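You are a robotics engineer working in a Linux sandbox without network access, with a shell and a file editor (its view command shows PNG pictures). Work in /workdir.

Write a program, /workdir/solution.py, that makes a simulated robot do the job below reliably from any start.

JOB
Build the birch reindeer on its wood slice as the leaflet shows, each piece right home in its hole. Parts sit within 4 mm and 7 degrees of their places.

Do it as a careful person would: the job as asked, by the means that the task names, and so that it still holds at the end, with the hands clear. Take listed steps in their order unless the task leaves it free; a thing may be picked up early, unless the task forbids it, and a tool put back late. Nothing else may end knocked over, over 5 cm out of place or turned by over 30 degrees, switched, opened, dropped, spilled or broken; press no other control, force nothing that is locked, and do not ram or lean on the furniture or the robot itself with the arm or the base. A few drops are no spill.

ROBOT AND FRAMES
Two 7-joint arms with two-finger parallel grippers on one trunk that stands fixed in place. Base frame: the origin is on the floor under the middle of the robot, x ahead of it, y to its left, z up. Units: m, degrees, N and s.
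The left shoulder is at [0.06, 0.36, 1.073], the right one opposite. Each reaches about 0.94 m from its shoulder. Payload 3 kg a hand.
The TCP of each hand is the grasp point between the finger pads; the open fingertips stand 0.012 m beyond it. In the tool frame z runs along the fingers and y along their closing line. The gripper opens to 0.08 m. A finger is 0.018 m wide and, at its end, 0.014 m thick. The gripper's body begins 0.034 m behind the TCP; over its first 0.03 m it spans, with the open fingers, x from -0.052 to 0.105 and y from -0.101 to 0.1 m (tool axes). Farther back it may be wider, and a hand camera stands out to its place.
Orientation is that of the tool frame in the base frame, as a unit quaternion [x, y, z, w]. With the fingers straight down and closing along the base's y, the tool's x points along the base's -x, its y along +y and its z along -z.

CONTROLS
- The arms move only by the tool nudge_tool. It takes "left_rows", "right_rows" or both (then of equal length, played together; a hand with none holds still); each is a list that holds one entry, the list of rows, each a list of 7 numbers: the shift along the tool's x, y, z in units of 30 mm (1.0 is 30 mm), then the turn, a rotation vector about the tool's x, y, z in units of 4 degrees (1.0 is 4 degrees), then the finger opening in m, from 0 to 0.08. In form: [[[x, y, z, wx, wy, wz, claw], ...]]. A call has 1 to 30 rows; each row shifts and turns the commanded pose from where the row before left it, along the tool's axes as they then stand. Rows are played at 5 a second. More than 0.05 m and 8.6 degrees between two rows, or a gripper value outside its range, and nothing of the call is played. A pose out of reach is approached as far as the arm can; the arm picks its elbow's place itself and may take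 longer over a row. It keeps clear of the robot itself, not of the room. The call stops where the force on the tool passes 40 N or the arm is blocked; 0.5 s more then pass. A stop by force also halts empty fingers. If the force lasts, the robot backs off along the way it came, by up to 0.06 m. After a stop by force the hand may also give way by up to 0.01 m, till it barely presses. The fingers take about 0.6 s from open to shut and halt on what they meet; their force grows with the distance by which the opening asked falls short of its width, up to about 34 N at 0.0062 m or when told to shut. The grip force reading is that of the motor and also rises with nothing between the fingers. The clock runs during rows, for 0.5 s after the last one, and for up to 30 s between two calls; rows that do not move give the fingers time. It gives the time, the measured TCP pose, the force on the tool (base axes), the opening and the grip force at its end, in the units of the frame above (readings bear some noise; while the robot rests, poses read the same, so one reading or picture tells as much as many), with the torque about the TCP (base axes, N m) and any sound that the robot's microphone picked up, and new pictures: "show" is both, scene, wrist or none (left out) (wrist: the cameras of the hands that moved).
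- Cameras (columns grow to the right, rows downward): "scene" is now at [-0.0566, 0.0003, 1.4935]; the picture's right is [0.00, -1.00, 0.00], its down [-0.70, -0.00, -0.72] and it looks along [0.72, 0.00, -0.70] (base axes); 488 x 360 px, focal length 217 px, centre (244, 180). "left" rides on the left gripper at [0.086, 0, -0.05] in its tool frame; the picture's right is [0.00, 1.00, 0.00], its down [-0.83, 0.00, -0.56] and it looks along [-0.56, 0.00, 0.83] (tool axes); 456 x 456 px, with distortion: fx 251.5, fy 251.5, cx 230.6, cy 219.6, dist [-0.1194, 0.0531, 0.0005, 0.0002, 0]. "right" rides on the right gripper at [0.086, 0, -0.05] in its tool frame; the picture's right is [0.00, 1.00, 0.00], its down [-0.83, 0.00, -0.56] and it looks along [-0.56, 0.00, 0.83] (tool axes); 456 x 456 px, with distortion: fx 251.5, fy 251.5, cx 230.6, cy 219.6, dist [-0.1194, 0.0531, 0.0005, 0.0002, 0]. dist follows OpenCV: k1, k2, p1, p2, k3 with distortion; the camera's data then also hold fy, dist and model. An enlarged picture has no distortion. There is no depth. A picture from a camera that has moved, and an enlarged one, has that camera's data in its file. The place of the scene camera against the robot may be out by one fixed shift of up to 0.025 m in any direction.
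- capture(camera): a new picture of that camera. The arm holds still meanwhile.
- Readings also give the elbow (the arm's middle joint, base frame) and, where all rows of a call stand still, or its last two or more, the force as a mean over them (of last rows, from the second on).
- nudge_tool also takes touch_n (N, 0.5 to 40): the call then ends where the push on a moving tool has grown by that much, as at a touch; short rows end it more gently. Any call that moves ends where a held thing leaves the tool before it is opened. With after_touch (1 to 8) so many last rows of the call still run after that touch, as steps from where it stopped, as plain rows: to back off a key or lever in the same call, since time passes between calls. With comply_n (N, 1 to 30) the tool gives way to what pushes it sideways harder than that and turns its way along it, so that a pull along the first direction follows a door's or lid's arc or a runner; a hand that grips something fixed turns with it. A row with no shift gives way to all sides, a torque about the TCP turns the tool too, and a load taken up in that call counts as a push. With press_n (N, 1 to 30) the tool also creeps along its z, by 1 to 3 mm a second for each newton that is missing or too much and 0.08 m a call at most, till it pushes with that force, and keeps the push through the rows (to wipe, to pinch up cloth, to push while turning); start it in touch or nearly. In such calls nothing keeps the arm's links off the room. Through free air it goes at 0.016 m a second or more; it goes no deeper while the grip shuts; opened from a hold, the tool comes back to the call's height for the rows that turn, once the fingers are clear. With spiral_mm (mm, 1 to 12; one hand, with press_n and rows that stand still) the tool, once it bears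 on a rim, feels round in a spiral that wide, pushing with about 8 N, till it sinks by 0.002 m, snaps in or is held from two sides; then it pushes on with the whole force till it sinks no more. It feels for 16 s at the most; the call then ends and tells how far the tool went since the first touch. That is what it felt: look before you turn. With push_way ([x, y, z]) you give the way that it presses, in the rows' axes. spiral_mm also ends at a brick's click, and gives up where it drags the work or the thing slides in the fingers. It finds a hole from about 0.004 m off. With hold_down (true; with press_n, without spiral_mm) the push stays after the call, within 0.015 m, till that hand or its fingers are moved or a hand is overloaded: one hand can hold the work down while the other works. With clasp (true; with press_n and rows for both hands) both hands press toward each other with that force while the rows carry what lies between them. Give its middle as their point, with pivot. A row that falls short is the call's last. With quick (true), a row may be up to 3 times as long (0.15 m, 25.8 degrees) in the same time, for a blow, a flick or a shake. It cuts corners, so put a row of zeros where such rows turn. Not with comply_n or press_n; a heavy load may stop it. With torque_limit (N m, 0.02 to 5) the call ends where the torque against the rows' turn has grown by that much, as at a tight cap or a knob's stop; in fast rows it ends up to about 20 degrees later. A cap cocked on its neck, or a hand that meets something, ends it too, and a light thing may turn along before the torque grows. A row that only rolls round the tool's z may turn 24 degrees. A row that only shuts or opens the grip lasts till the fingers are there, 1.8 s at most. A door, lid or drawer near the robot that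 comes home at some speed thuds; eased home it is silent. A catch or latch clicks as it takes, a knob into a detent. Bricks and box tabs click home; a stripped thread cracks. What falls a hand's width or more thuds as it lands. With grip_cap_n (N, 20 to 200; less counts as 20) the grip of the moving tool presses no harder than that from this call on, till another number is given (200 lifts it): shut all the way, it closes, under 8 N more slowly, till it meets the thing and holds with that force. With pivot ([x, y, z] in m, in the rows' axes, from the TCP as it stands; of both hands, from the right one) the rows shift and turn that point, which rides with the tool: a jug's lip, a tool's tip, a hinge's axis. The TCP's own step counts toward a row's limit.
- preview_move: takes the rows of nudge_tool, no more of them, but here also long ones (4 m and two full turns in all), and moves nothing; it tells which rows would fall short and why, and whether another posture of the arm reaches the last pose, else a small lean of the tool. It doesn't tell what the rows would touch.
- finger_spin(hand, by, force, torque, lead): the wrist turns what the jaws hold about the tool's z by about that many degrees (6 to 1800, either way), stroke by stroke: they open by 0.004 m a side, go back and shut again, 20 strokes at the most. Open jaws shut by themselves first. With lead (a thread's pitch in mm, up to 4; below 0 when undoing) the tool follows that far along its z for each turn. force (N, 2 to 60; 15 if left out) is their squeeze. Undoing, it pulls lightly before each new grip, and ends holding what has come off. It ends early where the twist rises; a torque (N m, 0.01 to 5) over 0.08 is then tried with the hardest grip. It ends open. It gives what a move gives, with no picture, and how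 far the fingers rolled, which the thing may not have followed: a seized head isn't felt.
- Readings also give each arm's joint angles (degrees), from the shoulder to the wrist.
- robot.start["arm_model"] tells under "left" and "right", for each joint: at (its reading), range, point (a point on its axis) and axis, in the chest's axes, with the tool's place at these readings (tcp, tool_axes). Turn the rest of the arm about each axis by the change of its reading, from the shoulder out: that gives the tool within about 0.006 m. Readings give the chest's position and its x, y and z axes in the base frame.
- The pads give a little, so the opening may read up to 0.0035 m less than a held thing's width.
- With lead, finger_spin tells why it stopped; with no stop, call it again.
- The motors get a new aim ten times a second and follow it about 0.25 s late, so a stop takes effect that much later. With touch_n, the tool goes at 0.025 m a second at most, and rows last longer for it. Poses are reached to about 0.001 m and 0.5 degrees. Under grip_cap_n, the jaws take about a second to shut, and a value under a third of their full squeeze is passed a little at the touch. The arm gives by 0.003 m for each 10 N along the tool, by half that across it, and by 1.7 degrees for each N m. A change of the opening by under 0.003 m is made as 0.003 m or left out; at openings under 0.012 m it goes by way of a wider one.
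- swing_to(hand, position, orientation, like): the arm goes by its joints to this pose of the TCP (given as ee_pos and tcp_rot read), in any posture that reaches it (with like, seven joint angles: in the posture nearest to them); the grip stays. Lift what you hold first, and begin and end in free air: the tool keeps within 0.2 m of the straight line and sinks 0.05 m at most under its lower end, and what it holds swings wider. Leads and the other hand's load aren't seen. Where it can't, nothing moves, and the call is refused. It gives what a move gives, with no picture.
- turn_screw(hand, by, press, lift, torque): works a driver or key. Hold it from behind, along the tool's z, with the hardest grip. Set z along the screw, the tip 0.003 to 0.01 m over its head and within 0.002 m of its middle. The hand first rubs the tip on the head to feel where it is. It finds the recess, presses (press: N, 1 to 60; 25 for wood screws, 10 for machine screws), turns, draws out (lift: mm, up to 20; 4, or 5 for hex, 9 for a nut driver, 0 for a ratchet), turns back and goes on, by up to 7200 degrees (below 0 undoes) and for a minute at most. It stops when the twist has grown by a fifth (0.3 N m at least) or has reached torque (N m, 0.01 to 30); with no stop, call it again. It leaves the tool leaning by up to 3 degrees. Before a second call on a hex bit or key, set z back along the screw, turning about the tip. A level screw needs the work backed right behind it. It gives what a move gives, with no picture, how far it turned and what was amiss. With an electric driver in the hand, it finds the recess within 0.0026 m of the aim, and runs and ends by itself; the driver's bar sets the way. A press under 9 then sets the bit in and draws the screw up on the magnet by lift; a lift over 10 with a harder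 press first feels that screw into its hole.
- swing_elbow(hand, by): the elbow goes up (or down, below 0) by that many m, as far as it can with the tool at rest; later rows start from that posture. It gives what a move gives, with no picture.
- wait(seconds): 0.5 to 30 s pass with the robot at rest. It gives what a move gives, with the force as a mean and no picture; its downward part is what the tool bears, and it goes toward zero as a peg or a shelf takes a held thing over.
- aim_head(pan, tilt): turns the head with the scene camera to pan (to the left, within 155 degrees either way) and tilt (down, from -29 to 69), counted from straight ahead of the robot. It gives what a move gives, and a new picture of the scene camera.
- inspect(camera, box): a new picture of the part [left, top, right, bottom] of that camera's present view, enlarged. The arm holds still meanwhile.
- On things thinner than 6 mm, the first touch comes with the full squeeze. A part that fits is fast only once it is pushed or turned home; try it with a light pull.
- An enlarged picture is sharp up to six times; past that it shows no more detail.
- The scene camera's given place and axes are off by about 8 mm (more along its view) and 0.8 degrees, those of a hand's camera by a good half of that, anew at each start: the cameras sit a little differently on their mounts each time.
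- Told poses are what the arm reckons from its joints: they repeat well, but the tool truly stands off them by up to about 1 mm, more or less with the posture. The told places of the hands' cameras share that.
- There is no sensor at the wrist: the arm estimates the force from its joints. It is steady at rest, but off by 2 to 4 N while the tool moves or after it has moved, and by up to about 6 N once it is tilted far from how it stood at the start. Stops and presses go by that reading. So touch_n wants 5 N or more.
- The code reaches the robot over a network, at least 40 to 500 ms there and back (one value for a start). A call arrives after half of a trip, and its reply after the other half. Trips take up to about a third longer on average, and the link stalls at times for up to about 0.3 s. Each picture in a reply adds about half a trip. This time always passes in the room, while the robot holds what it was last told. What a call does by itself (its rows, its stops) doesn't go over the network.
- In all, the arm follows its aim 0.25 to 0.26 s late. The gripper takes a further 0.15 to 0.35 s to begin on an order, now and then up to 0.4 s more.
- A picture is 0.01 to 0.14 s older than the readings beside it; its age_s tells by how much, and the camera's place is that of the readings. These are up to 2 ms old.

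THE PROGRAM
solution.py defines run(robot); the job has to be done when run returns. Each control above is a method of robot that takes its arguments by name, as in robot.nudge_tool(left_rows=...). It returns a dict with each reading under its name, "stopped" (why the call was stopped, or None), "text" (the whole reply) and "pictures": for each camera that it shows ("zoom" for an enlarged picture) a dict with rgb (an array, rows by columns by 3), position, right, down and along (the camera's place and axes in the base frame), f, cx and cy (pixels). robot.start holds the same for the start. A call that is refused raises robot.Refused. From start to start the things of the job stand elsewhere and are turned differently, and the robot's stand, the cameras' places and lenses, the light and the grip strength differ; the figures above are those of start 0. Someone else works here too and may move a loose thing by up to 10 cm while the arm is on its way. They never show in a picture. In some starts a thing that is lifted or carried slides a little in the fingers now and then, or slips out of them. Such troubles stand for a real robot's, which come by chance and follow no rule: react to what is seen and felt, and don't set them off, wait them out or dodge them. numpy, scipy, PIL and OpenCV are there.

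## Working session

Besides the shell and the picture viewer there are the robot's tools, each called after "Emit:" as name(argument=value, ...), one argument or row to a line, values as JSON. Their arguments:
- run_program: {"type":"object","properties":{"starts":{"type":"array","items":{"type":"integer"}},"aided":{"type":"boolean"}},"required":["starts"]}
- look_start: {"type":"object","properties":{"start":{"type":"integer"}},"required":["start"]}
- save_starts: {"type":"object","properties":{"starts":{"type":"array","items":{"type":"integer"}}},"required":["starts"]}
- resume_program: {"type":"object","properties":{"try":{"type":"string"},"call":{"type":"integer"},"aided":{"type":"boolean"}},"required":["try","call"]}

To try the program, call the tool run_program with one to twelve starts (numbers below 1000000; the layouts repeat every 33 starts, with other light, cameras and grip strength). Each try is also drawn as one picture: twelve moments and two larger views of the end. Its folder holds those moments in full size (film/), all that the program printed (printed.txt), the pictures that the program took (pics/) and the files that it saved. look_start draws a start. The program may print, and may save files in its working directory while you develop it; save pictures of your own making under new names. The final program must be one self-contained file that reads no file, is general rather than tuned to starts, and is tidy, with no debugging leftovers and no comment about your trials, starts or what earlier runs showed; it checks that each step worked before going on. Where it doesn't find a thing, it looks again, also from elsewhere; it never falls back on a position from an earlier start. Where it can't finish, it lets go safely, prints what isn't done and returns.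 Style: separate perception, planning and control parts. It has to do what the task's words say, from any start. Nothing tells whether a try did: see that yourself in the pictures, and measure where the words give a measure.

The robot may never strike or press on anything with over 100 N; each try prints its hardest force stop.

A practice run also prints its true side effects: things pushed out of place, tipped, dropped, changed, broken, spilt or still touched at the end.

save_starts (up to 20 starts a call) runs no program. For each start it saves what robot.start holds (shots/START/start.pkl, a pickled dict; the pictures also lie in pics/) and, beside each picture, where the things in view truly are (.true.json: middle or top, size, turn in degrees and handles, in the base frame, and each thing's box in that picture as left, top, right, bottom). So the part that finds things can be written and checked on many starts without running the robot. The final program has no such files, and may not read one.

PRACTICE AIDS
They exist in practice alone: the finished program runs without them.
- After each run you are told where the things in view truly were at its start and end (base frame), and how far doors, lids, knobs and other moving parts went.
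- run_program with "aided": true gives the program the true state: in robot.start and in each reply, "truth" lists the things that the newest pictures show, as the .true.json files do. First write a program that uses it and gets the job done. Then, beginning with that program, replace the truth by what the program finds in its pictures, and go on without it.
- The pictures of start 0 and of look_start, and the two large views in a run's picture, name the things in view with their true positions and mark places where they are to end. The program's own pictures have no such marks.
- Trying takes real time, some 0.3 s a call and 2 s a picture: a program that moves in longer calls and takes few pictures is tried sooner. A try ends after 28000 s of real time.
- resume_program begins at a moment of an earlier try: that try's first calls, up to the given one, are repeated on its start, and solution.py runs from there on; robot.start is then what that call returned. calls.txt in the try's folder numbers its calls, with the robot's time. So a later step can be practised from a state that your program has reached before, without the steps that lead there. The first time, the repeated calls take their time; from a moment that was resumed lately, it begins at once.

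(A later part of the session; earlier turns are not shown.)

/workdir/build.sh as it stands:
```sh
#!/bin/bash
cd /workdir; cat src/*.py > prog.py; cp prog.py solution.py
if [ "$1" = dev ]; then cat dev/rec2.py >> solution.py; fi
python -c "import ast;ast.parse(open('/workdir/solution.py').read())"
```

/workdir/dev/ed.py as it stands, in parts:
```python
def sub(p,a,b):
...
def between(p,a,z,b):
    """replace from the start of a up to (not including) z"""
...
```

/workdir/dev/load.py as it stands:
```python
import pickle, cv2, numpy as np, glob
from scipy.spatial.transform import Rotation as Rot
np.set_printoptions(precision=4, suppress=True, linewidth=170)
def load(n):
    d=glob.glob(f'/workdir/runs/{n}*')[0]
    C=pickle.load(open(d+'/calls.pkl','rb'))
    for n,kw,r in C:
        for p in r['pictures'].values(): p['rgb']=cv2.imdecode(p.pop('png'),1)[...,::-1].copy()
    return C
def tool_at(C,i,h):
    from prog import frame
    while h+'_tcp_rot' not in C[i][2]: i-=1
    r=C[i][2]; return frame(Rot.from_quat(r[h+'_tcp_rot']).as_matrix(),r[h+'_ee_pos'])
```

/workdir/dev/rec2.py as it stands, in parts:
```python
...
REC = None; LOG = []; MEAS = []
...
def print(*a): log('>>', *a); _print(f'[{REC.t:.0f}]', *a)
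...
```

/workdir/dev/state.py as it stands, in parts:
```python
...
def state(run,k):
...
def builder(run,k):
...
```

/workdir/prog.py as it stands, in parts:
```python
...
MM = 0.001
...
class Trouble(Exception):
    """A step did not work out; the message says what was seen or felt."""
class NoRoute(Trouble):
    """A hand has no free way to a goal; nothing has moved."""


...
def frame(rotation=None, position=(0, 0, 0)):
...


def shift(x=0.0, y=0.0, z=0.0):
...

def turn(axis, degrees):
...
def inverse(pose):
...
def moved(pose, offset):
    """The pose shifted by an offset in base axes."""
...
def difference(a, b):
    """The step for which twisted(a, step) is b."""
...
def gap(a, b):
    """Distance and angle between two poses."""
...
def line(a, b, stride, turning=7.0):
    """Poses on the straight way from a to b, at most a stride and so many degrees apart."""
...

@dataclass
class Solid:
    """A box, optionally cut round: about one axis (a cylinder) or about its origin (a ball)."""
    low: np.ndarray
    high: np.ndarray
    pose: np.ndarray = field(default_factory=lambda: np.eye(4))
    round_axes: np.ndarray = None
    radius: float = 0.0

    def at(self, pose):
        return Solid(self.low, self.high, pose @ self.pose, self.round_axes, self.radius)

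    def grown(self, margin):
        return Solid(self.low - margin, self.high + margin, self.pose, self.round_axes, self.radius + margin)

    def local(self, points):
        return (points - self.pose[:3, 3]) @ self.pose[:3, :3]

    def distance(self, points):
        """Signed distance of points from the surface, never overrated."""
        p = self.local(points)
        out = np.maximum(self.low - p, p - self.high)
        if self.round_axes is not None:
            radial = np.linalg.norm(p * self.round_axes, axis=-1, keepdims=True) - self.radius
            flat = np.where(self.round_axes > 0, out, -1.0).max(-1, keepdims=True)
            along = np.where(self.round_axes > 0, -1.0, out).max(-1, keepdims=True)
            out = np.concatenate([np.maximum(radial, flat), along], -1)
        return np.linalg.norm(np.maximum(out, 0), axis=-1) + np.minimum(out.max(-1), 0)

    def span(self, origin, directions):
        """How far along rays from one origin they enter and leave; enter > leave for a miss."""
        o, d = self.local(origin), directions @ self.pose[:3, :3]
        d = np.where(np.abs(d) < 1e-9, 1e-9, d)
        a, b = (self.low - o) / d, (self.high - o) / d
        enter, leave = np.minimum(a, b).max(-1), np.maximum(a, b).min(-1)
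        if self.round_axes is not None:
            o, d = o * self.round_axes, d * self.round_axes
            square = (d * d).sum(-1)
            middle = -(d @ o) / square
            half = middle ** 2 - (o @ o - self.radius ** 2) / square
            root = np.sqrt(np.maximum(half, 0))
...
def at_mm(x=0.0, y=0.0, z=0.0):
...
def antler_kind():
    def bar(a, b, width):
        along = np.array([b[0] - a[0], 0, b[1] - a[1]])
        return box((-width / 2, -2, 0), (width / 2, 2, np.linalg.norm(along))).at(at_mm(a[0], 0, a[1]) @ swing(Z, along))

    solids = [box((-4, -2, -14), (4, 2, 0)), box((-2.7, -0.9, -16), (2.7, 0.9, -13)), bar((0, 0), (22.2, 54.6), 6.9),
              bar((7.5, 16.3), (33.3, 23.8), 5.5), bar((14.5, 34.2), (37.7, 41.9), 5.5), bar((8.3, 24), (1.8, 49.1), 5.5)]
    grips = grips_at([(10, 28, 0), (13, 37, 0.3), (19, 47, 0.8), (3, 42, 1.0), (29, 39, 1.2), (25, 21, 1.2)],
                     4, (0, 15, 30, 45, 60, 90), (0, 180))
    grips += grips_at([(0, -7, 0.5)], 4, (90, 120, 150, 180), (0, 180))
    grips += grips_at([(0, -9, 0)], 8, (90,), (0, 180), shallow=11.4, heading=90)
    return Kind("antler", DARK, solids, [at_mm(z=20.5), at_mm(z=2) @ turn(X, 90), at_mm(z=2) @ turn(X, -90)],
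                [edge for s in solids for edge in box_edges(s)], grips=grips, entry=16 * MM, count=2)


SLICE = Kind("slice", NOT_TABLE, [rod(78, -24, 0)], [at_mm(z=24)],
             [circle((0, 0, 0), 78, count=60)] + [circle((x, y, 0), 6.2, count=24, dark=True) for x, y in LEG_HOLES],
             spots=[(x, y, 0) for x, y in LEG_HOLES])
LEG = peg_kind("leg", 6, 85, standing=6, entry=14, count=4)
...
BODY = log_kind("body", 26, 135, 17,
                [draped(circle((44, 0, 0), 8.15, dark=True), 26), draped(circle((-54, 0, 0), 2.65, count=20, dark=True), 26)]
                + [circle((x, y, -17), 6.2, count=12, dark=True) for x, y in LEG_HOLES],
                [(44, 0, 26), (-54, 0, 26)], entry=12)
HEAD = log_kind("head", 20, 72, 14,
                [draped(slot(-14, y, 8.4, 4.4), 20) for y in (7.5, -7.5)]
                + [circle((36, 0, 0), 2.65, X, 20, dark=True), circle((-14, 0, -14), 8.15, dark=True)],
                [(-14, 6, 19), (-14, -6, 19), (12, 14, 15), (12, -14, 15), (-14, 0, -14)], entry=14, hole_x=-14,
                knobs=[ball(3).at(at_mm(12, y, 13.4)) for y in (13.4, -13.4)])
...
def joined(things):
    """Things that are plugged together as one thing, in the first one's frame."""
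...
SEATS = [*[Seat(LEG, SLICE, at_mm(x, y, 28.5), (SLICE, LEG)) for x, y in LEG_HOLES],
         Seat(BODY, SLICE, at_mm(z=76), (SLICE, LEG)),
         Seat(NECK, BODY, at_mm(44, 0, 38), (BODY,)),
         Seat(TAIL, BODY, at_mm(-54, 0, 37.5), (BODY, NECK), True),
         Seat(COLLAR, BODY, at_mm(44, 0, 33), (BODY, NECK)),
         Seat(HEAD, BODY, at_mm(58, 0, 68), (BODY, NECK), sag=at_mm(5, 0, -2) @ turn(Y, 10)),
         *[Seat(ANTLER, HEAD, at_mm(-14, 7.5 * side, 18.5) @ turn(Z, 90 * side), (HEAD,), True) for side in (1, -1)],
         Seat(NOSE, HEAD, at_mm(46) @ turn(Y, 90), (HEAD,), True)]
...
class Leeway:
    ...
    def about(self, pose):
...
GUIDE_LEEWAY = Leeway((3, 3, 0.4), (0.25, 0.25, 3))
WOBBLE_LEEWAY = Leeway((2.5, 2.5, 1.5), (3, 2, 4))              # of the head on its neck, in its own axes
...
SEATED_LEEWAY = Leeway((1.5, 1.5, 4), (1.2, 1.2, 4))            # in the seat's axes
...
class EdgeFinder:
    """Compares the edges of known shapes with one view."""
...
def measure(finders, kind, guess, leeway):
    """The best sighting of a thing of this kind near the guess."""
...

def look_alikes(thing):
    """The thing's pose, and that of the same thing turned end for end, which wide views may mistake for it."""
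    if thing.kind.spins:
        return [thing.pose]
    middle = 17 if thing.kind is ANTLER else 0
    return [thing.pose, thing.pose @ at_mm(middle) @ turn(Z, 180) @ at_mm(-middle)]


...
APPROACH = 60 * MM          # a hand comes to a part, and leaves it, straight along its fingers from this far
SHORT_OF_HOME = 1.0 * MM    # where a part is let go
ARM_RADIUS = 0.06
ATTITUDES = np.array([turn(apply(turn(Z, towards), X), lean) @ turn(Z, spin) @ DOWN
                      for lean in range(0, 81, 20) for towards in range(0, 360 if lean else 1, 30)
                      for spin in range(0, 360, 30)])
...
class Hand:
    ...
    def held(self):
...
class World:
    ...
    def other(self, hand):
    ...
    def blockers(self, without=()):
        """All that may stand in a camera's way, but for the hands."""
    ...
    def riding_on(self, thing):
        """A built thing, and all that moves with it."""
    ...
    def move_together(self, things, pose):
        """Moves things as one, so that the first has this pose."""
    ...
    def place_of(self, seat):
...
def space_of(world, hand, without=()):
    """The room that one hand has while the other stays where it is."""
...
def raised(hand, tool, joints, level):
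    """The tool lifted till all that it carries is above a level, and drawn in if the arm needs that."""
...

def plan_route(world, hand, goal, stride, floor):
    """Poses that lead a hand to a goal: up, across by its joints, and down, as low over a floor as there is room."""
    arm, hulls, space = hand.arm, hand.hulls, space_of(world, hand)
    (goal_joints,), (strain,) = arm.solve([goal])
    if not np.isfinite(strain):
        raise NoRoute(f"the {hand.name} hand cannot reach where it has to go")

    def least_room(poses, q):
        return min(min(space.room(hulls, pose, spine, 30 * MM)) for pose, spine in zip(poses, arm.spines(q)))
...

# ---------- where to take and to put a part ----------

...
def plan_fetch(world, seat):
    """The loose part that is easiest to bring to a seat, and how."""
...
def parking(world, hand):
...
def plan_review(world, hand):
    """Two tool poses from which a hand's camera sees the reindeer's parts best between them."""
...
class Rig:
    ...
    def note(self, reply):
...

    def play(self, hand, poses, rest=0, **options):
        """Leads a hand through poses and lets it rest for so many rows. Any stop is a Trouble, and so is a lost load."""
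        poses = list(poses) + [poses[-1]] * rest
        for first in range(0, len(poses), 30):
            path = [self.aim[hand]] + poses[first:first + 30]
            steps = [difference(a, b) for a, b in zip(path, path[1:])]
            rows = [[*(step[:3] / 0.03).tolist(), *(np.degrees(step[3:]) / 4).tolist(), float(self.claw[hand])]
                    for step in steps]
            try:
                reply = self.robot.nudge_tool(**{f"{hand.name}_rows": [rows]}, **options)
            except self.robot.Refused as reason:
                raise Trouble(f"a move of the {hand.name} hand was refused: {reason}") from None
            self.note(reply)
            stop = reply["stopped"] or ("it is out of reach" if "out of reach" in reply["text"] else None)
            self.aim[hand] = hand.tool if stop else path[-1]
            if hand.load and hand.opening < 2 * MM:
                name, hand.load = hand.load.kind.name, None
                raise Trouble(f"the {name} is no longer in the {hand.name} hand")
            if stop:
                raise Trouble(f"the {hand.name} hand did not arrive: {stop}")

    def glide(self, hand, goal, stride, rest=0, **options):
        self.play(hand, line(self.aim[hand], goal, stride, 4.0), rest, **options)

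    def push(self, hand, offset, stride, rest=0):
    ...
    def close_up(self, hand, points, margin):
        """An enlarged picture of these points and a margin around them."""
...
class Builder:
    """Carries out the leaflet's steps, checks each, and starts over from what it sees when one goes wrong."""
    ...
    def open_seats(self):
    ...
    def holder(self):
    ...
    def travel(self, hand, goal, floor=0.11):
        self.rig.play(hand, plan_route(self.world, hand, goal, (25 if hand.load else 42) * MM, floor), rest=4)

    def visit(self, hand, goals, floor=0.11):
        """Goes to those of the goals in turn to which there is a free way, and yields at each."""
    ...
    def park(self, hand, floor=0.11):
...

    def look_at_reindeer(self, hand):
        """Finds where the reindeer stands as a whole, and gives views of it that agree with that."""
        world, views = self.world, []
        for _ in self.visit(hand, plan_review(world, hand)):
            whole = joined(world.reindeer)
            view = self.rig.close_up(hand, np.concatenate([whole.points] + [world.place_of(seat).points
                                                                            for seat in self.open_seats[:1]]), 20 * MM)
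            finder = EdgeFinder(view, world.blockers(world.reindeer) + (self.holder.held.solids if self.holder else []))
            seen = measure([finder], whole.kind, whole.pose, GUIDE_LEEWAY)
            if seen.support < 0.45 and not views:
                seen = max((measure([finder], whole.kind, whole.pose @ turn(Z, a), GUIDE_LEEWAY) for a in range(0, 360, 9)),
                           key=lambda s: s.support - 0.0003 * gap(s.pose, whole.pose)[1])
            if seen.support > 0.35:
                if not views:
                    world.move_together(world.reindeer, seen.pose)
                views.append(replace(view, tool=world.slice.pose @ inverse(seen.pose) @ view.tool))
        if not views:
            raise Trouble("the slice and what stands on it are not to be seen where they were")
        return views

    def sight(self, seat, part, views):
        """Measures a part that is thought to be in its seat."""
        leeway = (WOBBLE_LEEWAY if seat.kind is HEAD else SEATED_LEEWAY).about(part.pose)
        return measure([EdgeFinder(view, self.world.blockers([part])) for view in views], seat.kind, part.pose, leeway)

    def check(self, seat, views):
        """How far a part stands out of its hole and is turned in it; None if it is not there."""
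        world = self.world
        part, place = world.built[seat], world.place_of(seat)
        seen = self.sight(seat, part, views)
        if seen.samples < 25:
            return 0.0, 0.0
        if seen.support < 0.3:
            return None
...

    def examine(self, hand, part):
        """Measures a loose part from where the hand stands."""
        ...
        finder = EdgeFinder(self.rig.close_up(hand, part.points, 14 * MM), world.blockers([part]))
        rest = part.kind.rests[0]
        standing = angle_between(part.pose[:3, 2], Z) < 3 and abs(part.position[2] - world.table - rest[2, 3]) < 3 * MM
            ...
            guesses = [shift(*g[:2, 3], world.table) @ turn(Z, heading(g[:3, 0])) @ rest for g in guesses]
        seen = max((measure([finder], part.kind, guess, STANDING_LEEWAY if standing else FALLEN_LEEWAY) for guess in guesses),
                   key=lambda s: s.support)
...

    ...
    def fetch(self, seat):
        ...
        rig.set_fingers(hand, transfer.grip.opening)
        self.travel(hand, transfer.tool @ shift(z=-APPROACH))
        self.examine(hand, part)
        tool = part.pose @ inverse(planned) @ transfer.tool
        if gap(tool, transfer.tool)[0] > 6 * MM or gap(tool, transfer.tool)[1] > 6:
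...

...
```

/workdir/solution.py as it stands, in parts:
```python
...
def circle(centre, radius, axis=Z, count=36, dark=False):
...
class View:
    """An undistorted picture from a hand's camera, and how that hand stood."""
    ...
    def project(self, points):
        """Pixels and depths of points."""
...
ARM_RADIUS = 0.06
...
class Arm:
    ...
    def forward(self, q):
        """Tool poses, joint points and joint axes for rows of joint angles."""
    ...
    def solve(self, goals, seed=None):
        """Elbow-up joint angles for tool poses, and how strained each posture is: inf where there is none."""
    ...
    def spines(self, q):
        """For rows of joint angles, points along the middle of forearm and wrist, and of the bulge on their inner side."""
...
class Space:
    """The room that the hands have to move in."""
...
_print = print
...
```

View /tmp/w.png

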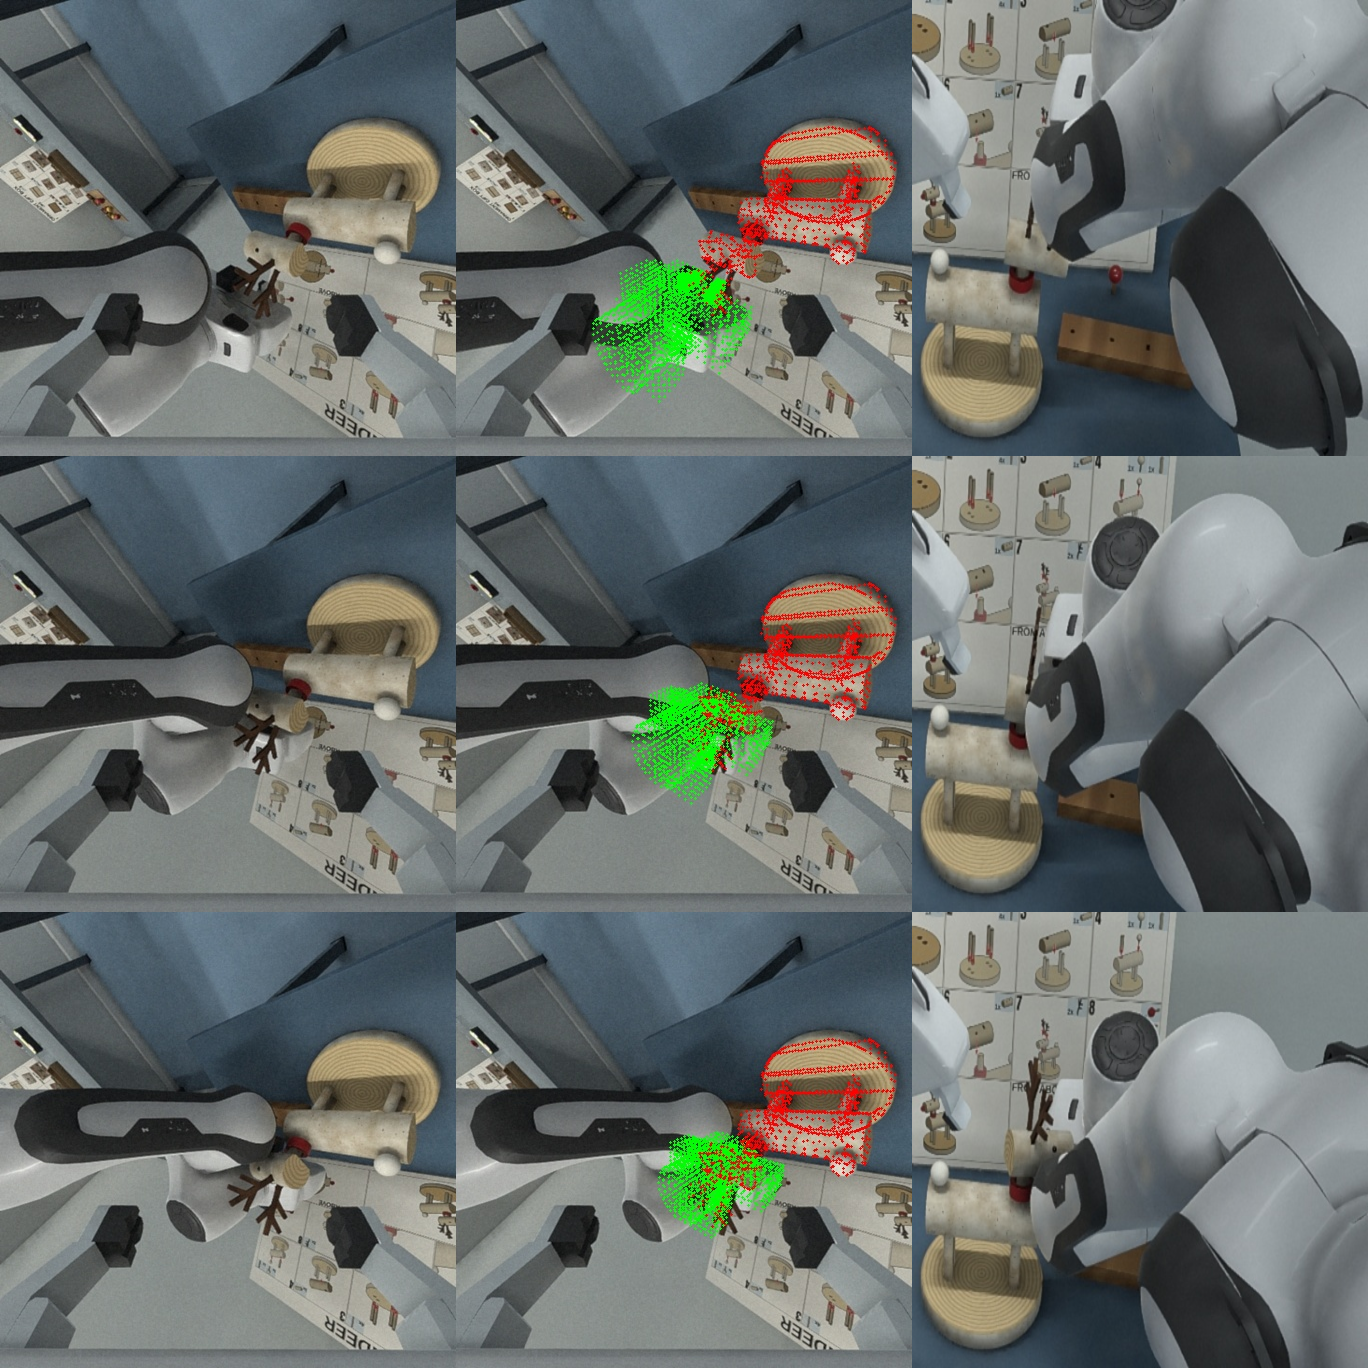

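```bash
cd /workdir && cat > /tmp/a.py <<'E'
import sys; sys.path.insert(0,'dev'); sys.path.insert(0,'.')
import state, solution as S, numpy as np, pickle, cv2
from solution import *
from load import load, tool_at
b=state.builder('020_start53',30); w=b.world; h=w.right
C=load('022_start53'); sp=Space(w); out=[]
for i,(n,kw,r) in enumerate(C):
    if n=='inspect' and kw['camera']=='left':
        t=tool_at(C,i,'right'); j=i
        while 'right_joint angles' not in C[j][2]: j-=1
        q=np.radians(C[j][2]['right_joint angles']); qp,_=h.arm.solve([t])
        da=sp.tree.query(h.arm.spines(q[None])[0])[0]-ARM_RADIUS; dp=sp.tree.query(h.arm.spines(qp)[0])[0]-ARM_RADIUS
        S._print(np.degrees(q).round(),np.degrees(qp[0]).round(),(da*1e3).round(),(dp*1e3).round().min())
        z=r['pictures']['zoom']; v=View(z['rgb'],z['f'],np.array([z['cx'],z['cy']]),tool_at(C,i,'left'),w.left.mount,[]); im=z['rgb'][...,::-1].copy()
        for p in h.arm.spines(q[None])[0]:
            px,d=v.project(p); cv2.circle(im,tuple(int(a) for a in px),int(ARM_RADIUS*v.focal/d),(0,255,0),1)
        out.append(im)
cv2.imwrite('/tmp/w.png',np.hstack(out[1::2]))
# how the robot's own posture relates to mine
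import glob
for run in ('020_start53','020_start65'):
    C=pickle.load(open(f'runs/{run}/calls.pkl','rb'))
    for hand in w.hands:
        Q=np.array([r[hand.name+'_joint angles'] for n,kw,r in C if n=='nudge_tool' and kw.get(hand.name+'_rows') and len(kw[hand.name+'_rows'][0])>12])
        T=hand.arm.forward(np.radians(Q))[0]; qp,s=hand.arm.solve(T)
        d=np.linalg.norm(hand.arm.spines(qp)-hand.arm.spines(np.radians(Q)),axis=-1)
        S._print(run,hand.name,'q3',Q[:,2].round()); S._print('  bulge err',(d[:,7]*1e3).round())
E
python /tmp/a.py
```

```text
[  50.   43.  -37.   95.   13.   25. -150.] [  19.   36.   -2.   93.  -31.   28. -122.] [ 97. 141. 193. 249. 308. 369. 431.  51. 104. 163.  71.] 87.0
[  48.   46.  -35.   95.   14.   22. -149.] [  19.   40.   -3.   93.  -34.   25. -119.] [ 75. 117. 170. 227. 287. 349. 412.  23.  79. 139.  53.] 71.0
[  47.   51.  -34.   94.   16.   19. -150.] [  20.   44.   -4.   92.  -36.   22. -116.] [ 59.  97. 147. 204. 264. 326. 388.   4.  55. 116.  24.] 47.0
[  45.   55.  -31.   92.   16.   16. -149.] [  20.   49.   -5.   90.  -38.   19. -114.] [ 38.  85. 130. 185. 244. 305. 367.   5.  43.  99.   8.] 32.0
[  42.   60.  -30.   87.   16.   16. -148.] [  19.   54.   -5.   85.  -37.   19. -115.] [ 27.  72. 117. 167. 223. 283. 345. -16.  34.  83.  11.] 32.0
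[  39.   64.  -28.   82.   15.   16. -148.] [  19.   58.   -5.   80.  -36.   19. -116.] [ 25.  59. 109. 155. 209. 267. 327. -25.  29.  73.  17.] 29.0
020_start53 left q3 [ 11.  -3.  18.  -3. -27.  33.  -4.  21.   2.  10.  18.   9.  11.  -6.  16.   5.  11.  -5.  17.   1.  28.  -9.  -7.  20.  -2.  -5.  -1.   3. -21.   1. -24.   3. -25.
  -5. -12.   4.  -7.  -8.  14.  -3.  15.   3.   0.  17.  -8.  14.  -3.  19.   2.  24.  41.   8.  27.  13.]
  bulge err [ 4.  1. 15.  0.  3. 20.  5. 10.  1.  9. 16.  8. 12.  2. 15.  5. 13.  2.  7.  1.  9.  9.  4. 10.  3.  3.  3.  2.  9.  4. 10.  4. 11.  1.  3.  0.  0.  1.  7.  1.  5.  0.
  0.  9.  3.  6.  1.  8.  1.  3. 28.  4. 12.  6.]
020_start53 right q3 [-17.  -7.  22.  -1.  20.  -1. -21.  37.  -0.   6. -14. -24.  12. -23. -17. -22.   9. -21. -11. -27. -52. -49. -18. -48. -27. -43. -26. -50. -21. -50. -27. -50. -25.
 -50. -38. -51. -53. -51. -36. -32. -10.  -5. -26. -54. -51. -21. -34. -25. -48. -43. -13. -35. -26.   2. -10.  12. -14.]
  bulge err [ 7.  3. 10.  0. 15.  2.  0. 22.  6.  2.  0. 10.  4. 10.  3.  9.  7.  9.  2. 23. 30. 23. 12. 36. 17. 36. 21. 27. 12. 28. 16. 28. 16. 28. 17. 68. 34. 48. 20. 67.  2.  0.
 50. 33. 24. 14.  8. 16. 26. 19.  9. 17. 11.  1.  3.  7.  6.]
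020_start65 left q3 [ 13.  -2.  23. -17.  44.  24.  19.  20.   1. -14.  -4.   5.  -2.  23.  22.   0.  -6.  22.  -7.  62.  -6.   4. -17.   4. -11.  12.  -5.  21.  -3. -20.  -0. -17.   6.
  -8.  17.  -5. -22.  -4. -20.]
  bulge err [ 5.  1. 16.  5. 23. 11. 15.  5.  4.  6.  3.  5.  2. 14. 12.  3.  4. 14.  3. 66.  6.  3.  7.  1.  4.  4.  2. 11.  1.  8.  1.  7.  2.  3.  8.  2.  9.  3.  9.]
020_start65 right q3 [ -11.   -1.   30.    6.   21.   21.   29.  -16.    9.  -15.  -34.    0.  -33.    1.  -33.  -11.  -33.   -6.  -34.  -16.  -39.  -32.  -58. -104.  -50.  -30.  -49.  -45.
  -14.  -46.  -59.  -56.  -27.  -47.  -43.  -12.  -34.    3.  -24.  -15.   16.   -5.    4.   34.   15.   40.   17.]
  bulge err [ 4.  0. 15.  3. 18. 11. 39.  2.  3.  1. 16.  1. 15.  1. 15. 13. 16. 12. 16. 14. 47. 25. 38. 58.  0. 30. 27. 20. 10. 43. 39. 28. 17. 26. 19.  9. 26.  4. 10.  6.  7.  2.
  2. 18. 12. 28.  8.]
```

View /tmp/w.png

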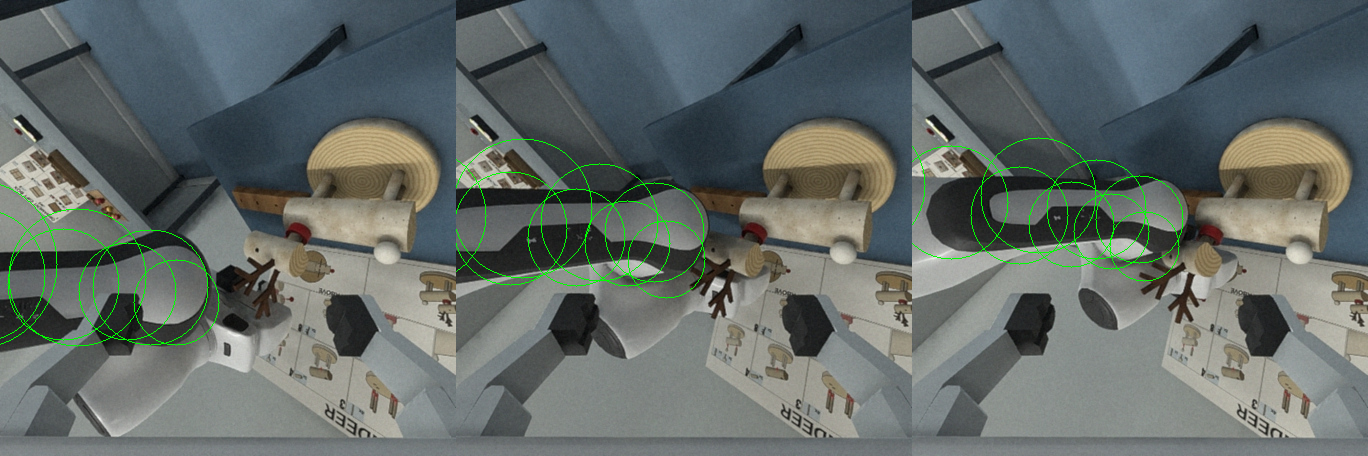

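```bash
cd /workdir && cat > /tmp/exp1.py <<'E'

def _work(b):
    w, rig = b.world, b.rig
    part, tr = plan_fetch(w, SEATS[-1]); h = tr.hand; o = w.other(h)
    b.park(o)
    def show(tag):
        q, _ = h.arm.solve([h.tool]); _print(tag, round(REC.t, 1), np.degrees(h.joints).round(), np.degrees(q[0]).round(), (np.linalg.norm(h.arm.spines(q)[0] - h.arm.spines(h.joints[None])[0], axis=1) * 1e3).round()[[0, 6, 7]], np.array(gap(h.tool, rig.aim[h])) * (1e3, 1))
    def sw(goal):
        q, _ = h.arm.solve([goal])
        r = REC.swing_to(hand=h.name, position=goal[:3, 3].tolist(), orientation=Rotation.from_matrix(goal[:3, :3]).as_quat().tolist(), like=np.degrees(q[0]).tolist())
        rig.note(r); rig.aim[h] = goal; _print([l for l in r['text'].split('\n') if not l.startswith(('left_', 'right_', 'chest', 'head'))], r['stopped'])
    rig.push(h, 0.08 * Z, 0.02, rest=3); show('up')
    goal = tr.tool @ shift(z=-APPROACH)
    sw(moved(goal, 0.22 * Z)); show('swung')
    rig.play(h, [rig.aim[h]], rest=3); show('rest')
    for k in range(2):
        rig.push(h, -0.11 * Z, 0.03, rest=4); show('down')
    rig.glide(h, tr.tool @ shift(z=-0.01), 0.008, rest=3); show('in')
    rig.glide(h, goal, 0.008, rest=3); rig.push(h, 0.22 * Z, 0.03, rest=3); show('up')
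    sw(parking(w, h)); show('parked')
    rig.play(h, [rig.aim[h]], rest=3); show('rest')
    sw(moved(rig.aim[h], 0.03 * X)); show('short')
    sw(rig.aim[h] @ turn(Z, 150)); show('spin')
    rig.push(h, -0.05 * Z, 0.03, rest=4); show('down')
    sw(rig.aim[h]); show('same')
Builder.work = _work
Builder.wind_up = lambda b: None
E
python dev/state.py 020_start53 30 /tmp/exp1.py
```

```text
resume at call 417 fetch nose
```

Emit:
resume_program(
  try="020_start53",
  call=417,
)

```text
start 53: the program ran to its end; ended at 1023 s after 15 calls; force stops 0; side effects: none; picture: runs/023_start53/film.png
truly, at the start (base frame, m): small birch slice middle [0.682, 0.023, 0.752], turned -93.0 degrees; thin birch leg middle [0.759, 0.395, 0.788], turned -106.0 degrees; thin birch leg middle [0.817, 0.378, 0.788], turned -106.0 degrees; thin birch leg middle [0.744, 0.342, 0.788], turned -106.0 degrees; thin birch leg middle [0.802, 0.325, 0.788], turned -106.0 degrees; reindeer body middle [0.599, -0.196, 0.761], turned -75.0 degrees; thick birch neck middle [0.706, 0.204, 0.77], turned -16.0 degrees; red collar ring middle [0.738, 0.155, 0.747], turned 172.0 degrees; reindeer head middle [0.655, 0.171, 0.757], turned 83.0 degrees; brown antler middle [0.736, -0.239, 0.781], turned -8.0 degrees; brown antler middle [0.742, -0.194, 0.781], turned -8.0 degrees; red nose middle [0.823, -0.155, 0.758], turned 19.0 degrees; white pompom tail middle [0.807, 0.073, 0.76], turned 9.0 degrees; boxwood pick middle [0.618, 0.46, 0.773], turned -90.0 degrees; boxwood pick middle [0.696, 0.46, 0.773], turned -90.0 degrees; leg block middle [0.773, 0.334, 0.75], turned -106.0 degrees
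truly, at the end (base frame, m): small birch slice middle [0.682, 0.024, 0.752], turned -94.0 degrees; thin birch leg middle [0.674, 0.066, 0.792], turned -110.0 degrees; thin birch leg middle [0.696, 0.065, 0.792], turned 131.0 degrees; thin birch leg middle [0.691, -0.019, 0.792], turned -140.0 degrees; thin birch leg middle [0.669, -0.017, 0.792], turned -80.0 degrees; reindeer body middle [0.683, 0.024, 0.844], turned 86.0 degrees; thick birch neck middle [0.68, -0.021, 0.878], turned -4.0 degrees; red collar ring middle [0.679, -0.02, 0.873], turned -147.0 degrees; reindeer head middle [0.678, -0.037, 0.91], turned 86.0 degrees; brown antler middle [0.653, -0.025, 0.947], turned 175.0 degrees; brown antler middle [0.704, -0.029, 0.948], turned -4.0 degrees; red nose middle [0.823, -0.155, 0.758], turned 19.0 degrees; white pompom tail middle [0.686, 0.077, 0.868], turned -145.0 degrees; boxwood pick middle [0.618, 0.46, 0.773], turned -90.0 degrees; brass candle cup middle [0.597, 0.535, 0.756], turned -90.0 degrees; brass candle cup middle [0.597, 0.605, 0.756], turned -90.0 degrees
up 989.4 [  51.   25.  -30.   85.   18.   72. -157.] [  25.   22.    4.   86.    4.   70. -149.] [12. 47. 15.] [0.76 0.25]
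['t: 991.6'] None
swung 991.6 [  18.   29.    1.   91.  -27.   38. -129.] [  19.   29.   -0.   91.  -26.   38. -129.] [1. 2. 1.] [0.87 0.16]
rest 993.3 [  18.   29.    0.   91.  -27.   38. -129.] [  19.   29.   -0.   91.  -26.   38. -129.] [1. 2. 1.] [0.6  0.16]
down 995.8 [  19.   37.   -2.   93.  -32.   28. -122.] [  19.   37.   -2.   93.  -33.   28. -121.] [0. 0. 1.] [0.46 0.16]
down 998.3 [  21.   49.   -6.   90.  -37.   19. -114.] [  20.   49.   -5.   90.  -38.   19. -113.] [2. 3. 2.] [0.41 0.16]
in 1001.2 [  19.   58.   -5.   81.  -36.   19. -116.] [  19.   58.   -5.   81.  -37.   19. -115.] [1. 1. 1.] [0.68 0.16]
up 1007.2 [  16.   29.    2.   91.  -28.   38. -128.] [  19.   29.   -0.   91.  -26.   38. -129.] [1. 5. 2.] [0.59 0.16]
['t: 1011.0'] None
parked 1011.0 [-16. -14.  -2. 136.  -0.  58. -18.] [-18. -14.  -1. 136.   0.  58. -18.] [1. 3. 1.] [0.36 0.34]
rest 1012.7 [-16. -14.  -2. 136.  -1.  58. -18.] [-18. -14.  -1. 135.  -0.  58. -18.] [1. 3. 1.] [0.09 0.28]
['t: 1013.9'] None
short 1013.9 [-15.  -9.  -2. 130.  -0.  59. -17.] [-17.  -9.  -1. 130.  -0.  59. -17.] [1. 1. 0.] [0.58 0.28]
['t: 1018.2'] None
spin 1018.2 [-81. -19.  61. 130.  19.  61. 119.] [-11.  -9.  -5. 130.  -1.  58. 134.] [23. 94. 29.] [0.31 0.09]
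down 1020.3 [-90. -16.  71. 134.  19.  53. 119.] [-10.  -5.  -7. 134.  -1.  51. 134.] [23. 87. 29.] [0.47 0.12]
['t: 1022.4'] None
same 1022.4 [-107.  -51.   80.  130.   54.   73.   94.] [-10.  -5.  -7. 134.  -1.  51. 133.] [ 58. 268.  72.] [0.41 0.27]
real 19s cpu 1s calls 16 pics 0
```

```bash
cd /workdir && python - <<'E'
import pickle,numpy as np,glob
C=pickle.load(open('runs/020_start53/calls.pkl','rb'))
m=C[0][2]['arm_model']
for h in m: print(h,m[h]['range'],m[h]['at'])
for h in ('left','right'):
    Q=np.array([r[h+'_joint angles'] for f in glob.glob('runs/*/calls.pkl') for n,kw,r in pickle.load(open(f,'rb')) if h+'_joint angles' in r]); print(h,Q.min(0),Q.max(0))
C=pickle.load(open('runs/023_start53/calls.pkl','rb'))
for n,kw,r in C[-4:]: print(n,kw.get('like'),[l for l in r['text'].split('\n') if 'allow' in l or 'right_joint' in l])
E
```

```text
left [[-164.0, 164.0], [-99.0, 99.0], [-164.0, 164.0], [6.0, 174.0], [-164.0, 164.0], [-33.0, 179.0], [-209.0, 119.0]] [5.23, 0.48, -1.24, 131.07, -0.03, 48.46, 4.02]
right [[-164.0, 164.0], [-99.0, 99.0], [-164.0, 164.0], [6.0, 174.0], [-164.0, 164.0], [-33.0, 179.0], [-209.0, 119.0]] [17.08, -4.11, 4.79, 136.21, 0.51, 47.95, 21.54]
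left [-142.1  -40.9 -125.2   55.3 -131.9    4.8 -191.8] [ 99.2  68.3 131.5 150.3 107.2 101.5 100.9]
right [-142.8  -85.  -128.2   23.  -127.2    0.7 -205.9] [149.5  68.8 131.7 153.4 111.3 111.7 118.8]
swing_to [-16.522399214136566, -8.77002042475731, -0.502332859833434, 130.45761317319312, -0.08375504319720377, 58.313383798017824, -16.97941340815041] ['right_joint angles: [-15.1, -8.7, -1.9, 130.2, -0.3, 58.7, -16.8]']
swing_to [-11.423358112516198, -8.803233376392345, -5.444342378372383, 130.44819931544154, -0.9714219056713158, 58.32074334719048, 133.7017101259889] ['right_joint angles: [-81.4, -18.7, 60.8, 129.8, 18.6, 60.9, 118.8]']
nudge_tool None ['right_joint angles: [-89.6, -16.2, 70.9, 133.8, 19.2, 53.2, 118.7]', "right joints allow a turn about the tool's z of: [20.0, -340.0]"]
swing_to [-10.318133564548528, -5.192666173417986, -6.660392074724063, 134.35503894584033, -0.7696816444480156, 50.806350168803846, 133.53055664765336] ['right_joint angles: [-107.1, -51.4, 79.5, 130.1, 53.5, 72.9, 94.5]']
```

```bash
cd /workdir && cat > /tmp/e.py <<'E'
import sys; sys.path.insert(0,'dev')
from ed import *
sub('head','"""A hand has no free way to a goal; nothing has moved."""','"""A hand has no free way to a goal."""')
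# routes by swings
between('pla','def plan_route(','# ---------- where to take','''@dataclass
class Route:
    """Tool poses straight up, tool poses with their joint angles across, and tool poses straight down."""
    up: list
    across: list
    down: list


def plan_route(world, hand, goal, stride, floor):
    """The way of a hand to a goal, as low over a floor as there is room."""
    arm, hulls, space = hand.arm, hand.hulls, space_of(world, hand)
    (goal_joints,), (strain,) = arm.solve([goal])
    if not np.isfinite(strain):
        raise NoRoute(f"the {hand.name} hand cannot reach where it has to go")

    def least_room(poses, q):
        return min(min(space.room(hulls, pose, spine, 30 * MM)) for pose, spine in zip(poses, arm.spines(q)))

    def upright_room(end, top, joints):
        """The room on the straight way between an end of the route and the way across, and at that end."""
        poses = [end] + line(end, top, 15 * MM)
        q, _ = arm.solve(poses, joints)
        return least_room(poses, q), least_room(poses[:1], q[:1])

    def upright(a, b):
        return line(a, b, stride) if gap(a, b)[0] > 0.1 * MM else []

    @functools.cache
    def route(level):
        (a, qa), (b, qb) = raised(hand, hand.tool, hand.joints, level), raised(hand, goal, goal_joints, level)
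        swings = int((np.degrees(np.abs(qb - qa)) / LONGEST_SWING).max()) + 1
        q = np.linspace(qa, qb, 14 * swings + 1)
        poses = arm.forward(q)[0]
        return (Route(upright(hand.tool, a), list(zip([*poses[14:-1:14], b], q[14::14])), upright(b, goal)),
                least_room(poses, q), [upright_room(hand.tool, a, hand.joints), upright_room(goal, b, goal_joints)])

    levels = ([0.0] if gap(hand.tool, goal)[0] < 0.1 else []) + list(world.table + np.arange(floor, 0.42, 0.04))
    for wide, narrow in ((25 * MM, 8 * MM), (10 * MM, 2 * MM)):
        for level in levels:
            found, room, ends = route(level)
            if room >= wide and all(least >= min(narrow, at_end - 1 * MM) for least, at_end in ends):
                return found
    raise NoRoute(f"there is no free way for the {hand.name} hand")


''')
sub('pla','ARM_RADIUS = 0.06\n','ARM_RADIUS = 0.06\nLONGEST_SWING = np.array([35, 35, 35, 45, 70, 50, 110])     # of each joint at one go\n')
between('con','    def play(','    def glide(','''    def order(self, hand, goal, control, **arguments):
        """Has one of the robot's controls take a hand to a goal. Any stop is a Trouble, and so is a lost load."""
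        try:
            reply = control(**arguments)
        except self.robot.Refused as reason:
            raise NoRoute(f"a move of the {hand.name} hand was refused: {reason}") from None
        self.note(reply)
        short = "out of reach" in reply["text"]
        self.aim[hand] = hand.tool if short or reply["stopped"] else goal
        if hand.load and hand.opening < 2 * MM:
            name, hand.load = hand.load.kind.name, None
            raise Trouble(f"the {name} is no longer in the {hand.name} hand")
        if reply["stopped"]:
            raise Trouble(f"the {hand.name} hand was stopped: {reply['stopped']}")
        if short:
            raise NoRoute(f"the {hand.name} hand fell short of its goal")

    def play(self, hand, poses, rest=0, **options):
        """Leads a hand through poses and lets it rest for so many rows."""
        poses = list(poses) + list(poses[-1:]) * rest
        for first in range(0, len(poses), 30):
            path = [self.aim[hand]] + poses[first:first + 30]
            steps = [difference(a, b) for a, b in zip(path, path[1:])]
            rows = [[*(step[:3] / 0.03).tolist(), *(np.degrees(step[3:]) / 4).tolist(), float(self.claw[hand])]
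                    for step in steps]
            self.order(hand, path[-1], self.robot.nudge_tool, **{f"{hand.name}_rows": [rows]}, **options)

    def follow(self, hand, route):
        """Goes along a route. It crosses by the joints, so that the forearm is where the plan has left room for it."""
        self.play(hand, route.up)
        for pose, joints in route.across:
            self.order(hand, pose, self.robot.swing_to, hand=hand.name, position=pose[:3, 3].tolist(),
                       orientation=Rotation.from_matrix(pose[:3, :3]).as_quat().tolist(), like=np.degrees(joints).tolist())
            planned, actual = hand.arm.spines(np.array([joints, hand.joints]))
            if np.linalg.norm(planned - actual, axis=1).max() > 40 * MM:
                raise NoRoute(f"the {hand.name} arm does not take the planned posture")
        self.play(hand, route.down or [self.aim[hand]], rest=3)

''')
sub('con','def order(self, hand, goal, control, **arguments)','def order(self, hand, goal, control, /, **arguments)')
sub('job','self.rig.play(hand, plan_route(self.world, hand, goal, (25 if hand.load else 42) * MM, floor), rest=4)','self.rig.follow(hand, plan_route(self.world, hand, goal, (25 if hand.load else 42) * MM, floor))')
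# antler seat
sub('mod','at_mm(-14, 7.5 * side, 18.5)','at_mm(-14, 7.5 * side, 20)')
sub('mod','grips=grips, entry=16 * MM, count=2','grips=grips, entry=14.5 * MM, count=2')
# turned things
sub('edg','def look_alikes(thing):','''def measure_turned(finders, kind, guess, leeway, axis):
    """The same for a thing that may have been turned by any angle about the z of a frame."""
    seen = measure(finders, kind, guess, leeway)
    if seen.support > 0.55:
        return seen
    others = [measure(finders, kind, axis @ turn(Z, a) @ inverse(axis) @ guess, leeway) for a in range(9, 360, 9)]
    return max([seen] + others, key=lambda s: s.support - 0.0003 * gap(s.pose, guess)[1])


def look_alikes(thing):''')
between('job','    def look_at_reindeer(','    def check(','''    def look_at_reindeer(self, hand):
        """Finds where the reindeer stands as a whole, and gives views of it that agree with that."""
        world, views = self.world, []
        for _ in self.visit(hand, plan_review(world, hand)):
            firm = [t for t in world.reindeer if t.kind in (SLICE, LEG, BODY)]
            shown = world.reindeer + [world.place_of(seat) for seat in self.open_seats[:1]]
            view = self.rig.close_up(hand, np.concatenate([t.points for t in shown]), 20 * MM)
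            finder = EdgeFinder(view, world.blockers(firm) + (self.holder.held.solids if self.holder else []))
            base = joined(firm)
            seen = (measure([finder], base.kind, base.pose, GUIDE_LEEWAY) if views
                    else measure_turned([finder], base.kind, base.pose, GUIDE_LEEWAY, base.pose))
            if seen.support > 0.35:
                if not views:
                    world.move_together(world.reindeer, seen.pose)
                views.append(replace(view, tool=world.slice.pose @ inverse(seen.pose) @ view.tool))
        if not views:
            raise Trouble("the slice and what stands on it are not to be seen where they were")
        return views

    def sight(self, seat, part, views):
        """Measures a part that is thought to be in its seat. The head may have turned on its neck."""
        if seat.kind is HEAD:
            finders = [EdgeFinder(view, self.world.blockers(self.world.riding_on(part))) for view in views]
            return measure_turned(finders, HEAD, part.pose, WOBBLE_LEEWAY.about(part.pose), frame(None, part.tip))
        finders = [EdgeFinder(view, self.world.blockers([part])) for view in views]
        return measure(finders, seat.kind, part.pose, SEATED_LEEWAY.about(part.pose))

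''')
# two views before a pick
between('job','    def examine(self, hand, part):','        rest = part','''    def examine(self, hand, part, tool):
        """Measures a loose part from one side and from the tool pose at which the hand then waits."""
        world, sides = self.world, [moved(tool @ shift(y=side * 55 * MM), 30 * MM * Z) for side in (1, -1)]
        sides.sort(key=lambda pose: gap(pose, hand.tool)[0])
        views = [self.rig.close_up(hand, part.points, 14 * MM) for _ in itertools.islice(self.visit(hand, sides), 1)]
        self.travel(hand, tool)
        views.append(self.rig.close_up(hand, part.points, 14 * MM))
        finders = [EdgeFinder(view, world.blockers([part])) for view in views]
''')
sub('job','seen = max((measure([finder], part.kind, guess, STANDING','seen = max((measure(finders, part.kind, guess, STANDING')
sub('job','''        self.travel(hand, transfer.tool @ shift(z=-APPROACH))
        self.examine(hand, part)
''','''        self.examine(hand, part, transfer.tool @ shift(z=-APPROACH))
''')
E
python /tmp/e.py && python dev/state.py 020_start53 30
```

```text
resume at call 417 fetch nose
```

Emit:
resume_program(
  try="020_start53",
  call=417,
)

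```text
start 53: the program ran to its end; ended at 1231 s after 123 calls; force stops 0; side effects: none; picture: runs/024_start53/film.png
truly, at the start (base frame, m): small birch slice middle [0.682, 0.023, 0.752], turned -93.0 degrees; thin birch leg middle [0.759, 0.395, 0.788], turned -106.0 degrees; thin birch leg middle [0.817, 0.378, 0.788], turned -106.0 degrees; thin birch leg middle [0.744, 0.342, 0.788], turned -106.0 degrees; thin birch leg middle [0.802, 0.325, 0.788], turned -106.0 degrees; reindeer body middle [0.599, -0.196, 0.761], turned -75.0 degrees; thick birch neck middle [0.706, 0.204, 0.77], turned -16.0 degrees; red collar ring middle [0.738, 0.155, 0.747], turned 172.0 degrees; reindeer head middle [0.655, 0.171, 0.757], turned 83.0 degrees; brown antler middle [0.736, -0.239, 0.781], turned -8.0 degrees; brown antler middle [0.742, -0.194, 0.781], turned -8.0 degrees; red nose middle [0.823, -0.155, 0.758], turned 19.0 degrees; white pompom tail middle [0.807, 0.073, 0.76], turned 9.0 degrees; boxwood pick middle [0.618, 0.46, 0.773], turned -90.0 degrees; boxwood pick middle [0.696, 0.46, 0.773], turned -90.0 degrees; leg block middle [0.773, 0.334, 0.75], turned -106.0 degrees
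truly, at the end (base frame, m): small birch slice middle [0.682, 0.024, 0.752], turned -94.0 degrees; thin birch leg middle [0.674, 0.066, 0.792], turned -110.0 degrees; thin birch leg middle [0.696, 0.065, 0.792], turned 131.0 degrees; thin birch leg middle [0.691, -0.019, 0.792], turned -140.0 degrees; thin birch leg middle [0.669, -0.017, 0.792], turned -80.0 degrees; reindeer body middle [0.683, 0.024, 0.844], turned 87.0 degrees; thick birch neck middle [0.679, -0.021, 0.878], turned 5.0 degrees; red collar ring middle [0.679, -0.02, 0.873], turned -147.0 degrees; reindeer head middle [0.676, -0.038, 0.91], turned 87.0 degrees; brown antler middle [0.649, -0.028, 0.946], turned 176.0 degrees; brown antler middle [0.7, -0.031, 0.949], turned -3.0 degrees; red nose middle [0.675, -0.076, 0.901], turned 6.0 degrees; white pompom tail middle [0.686, 0.078, 0.868], turned -144.0 degrees; boxwood pick middle [0.618, 0.46, 0.773], turned -90.0 degrees; brass candle cup middle [0.597, 0.535, 0.756], turned -90.0 degrees; brass candle cup middle [0.597, 0.605, 0.756], turned -90.0 degrees
[1072] The nose is in.
[1231] The reindeer is built, and every piece was seen in its place.
real 176s cpu 26s calls 124 pics 18
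```

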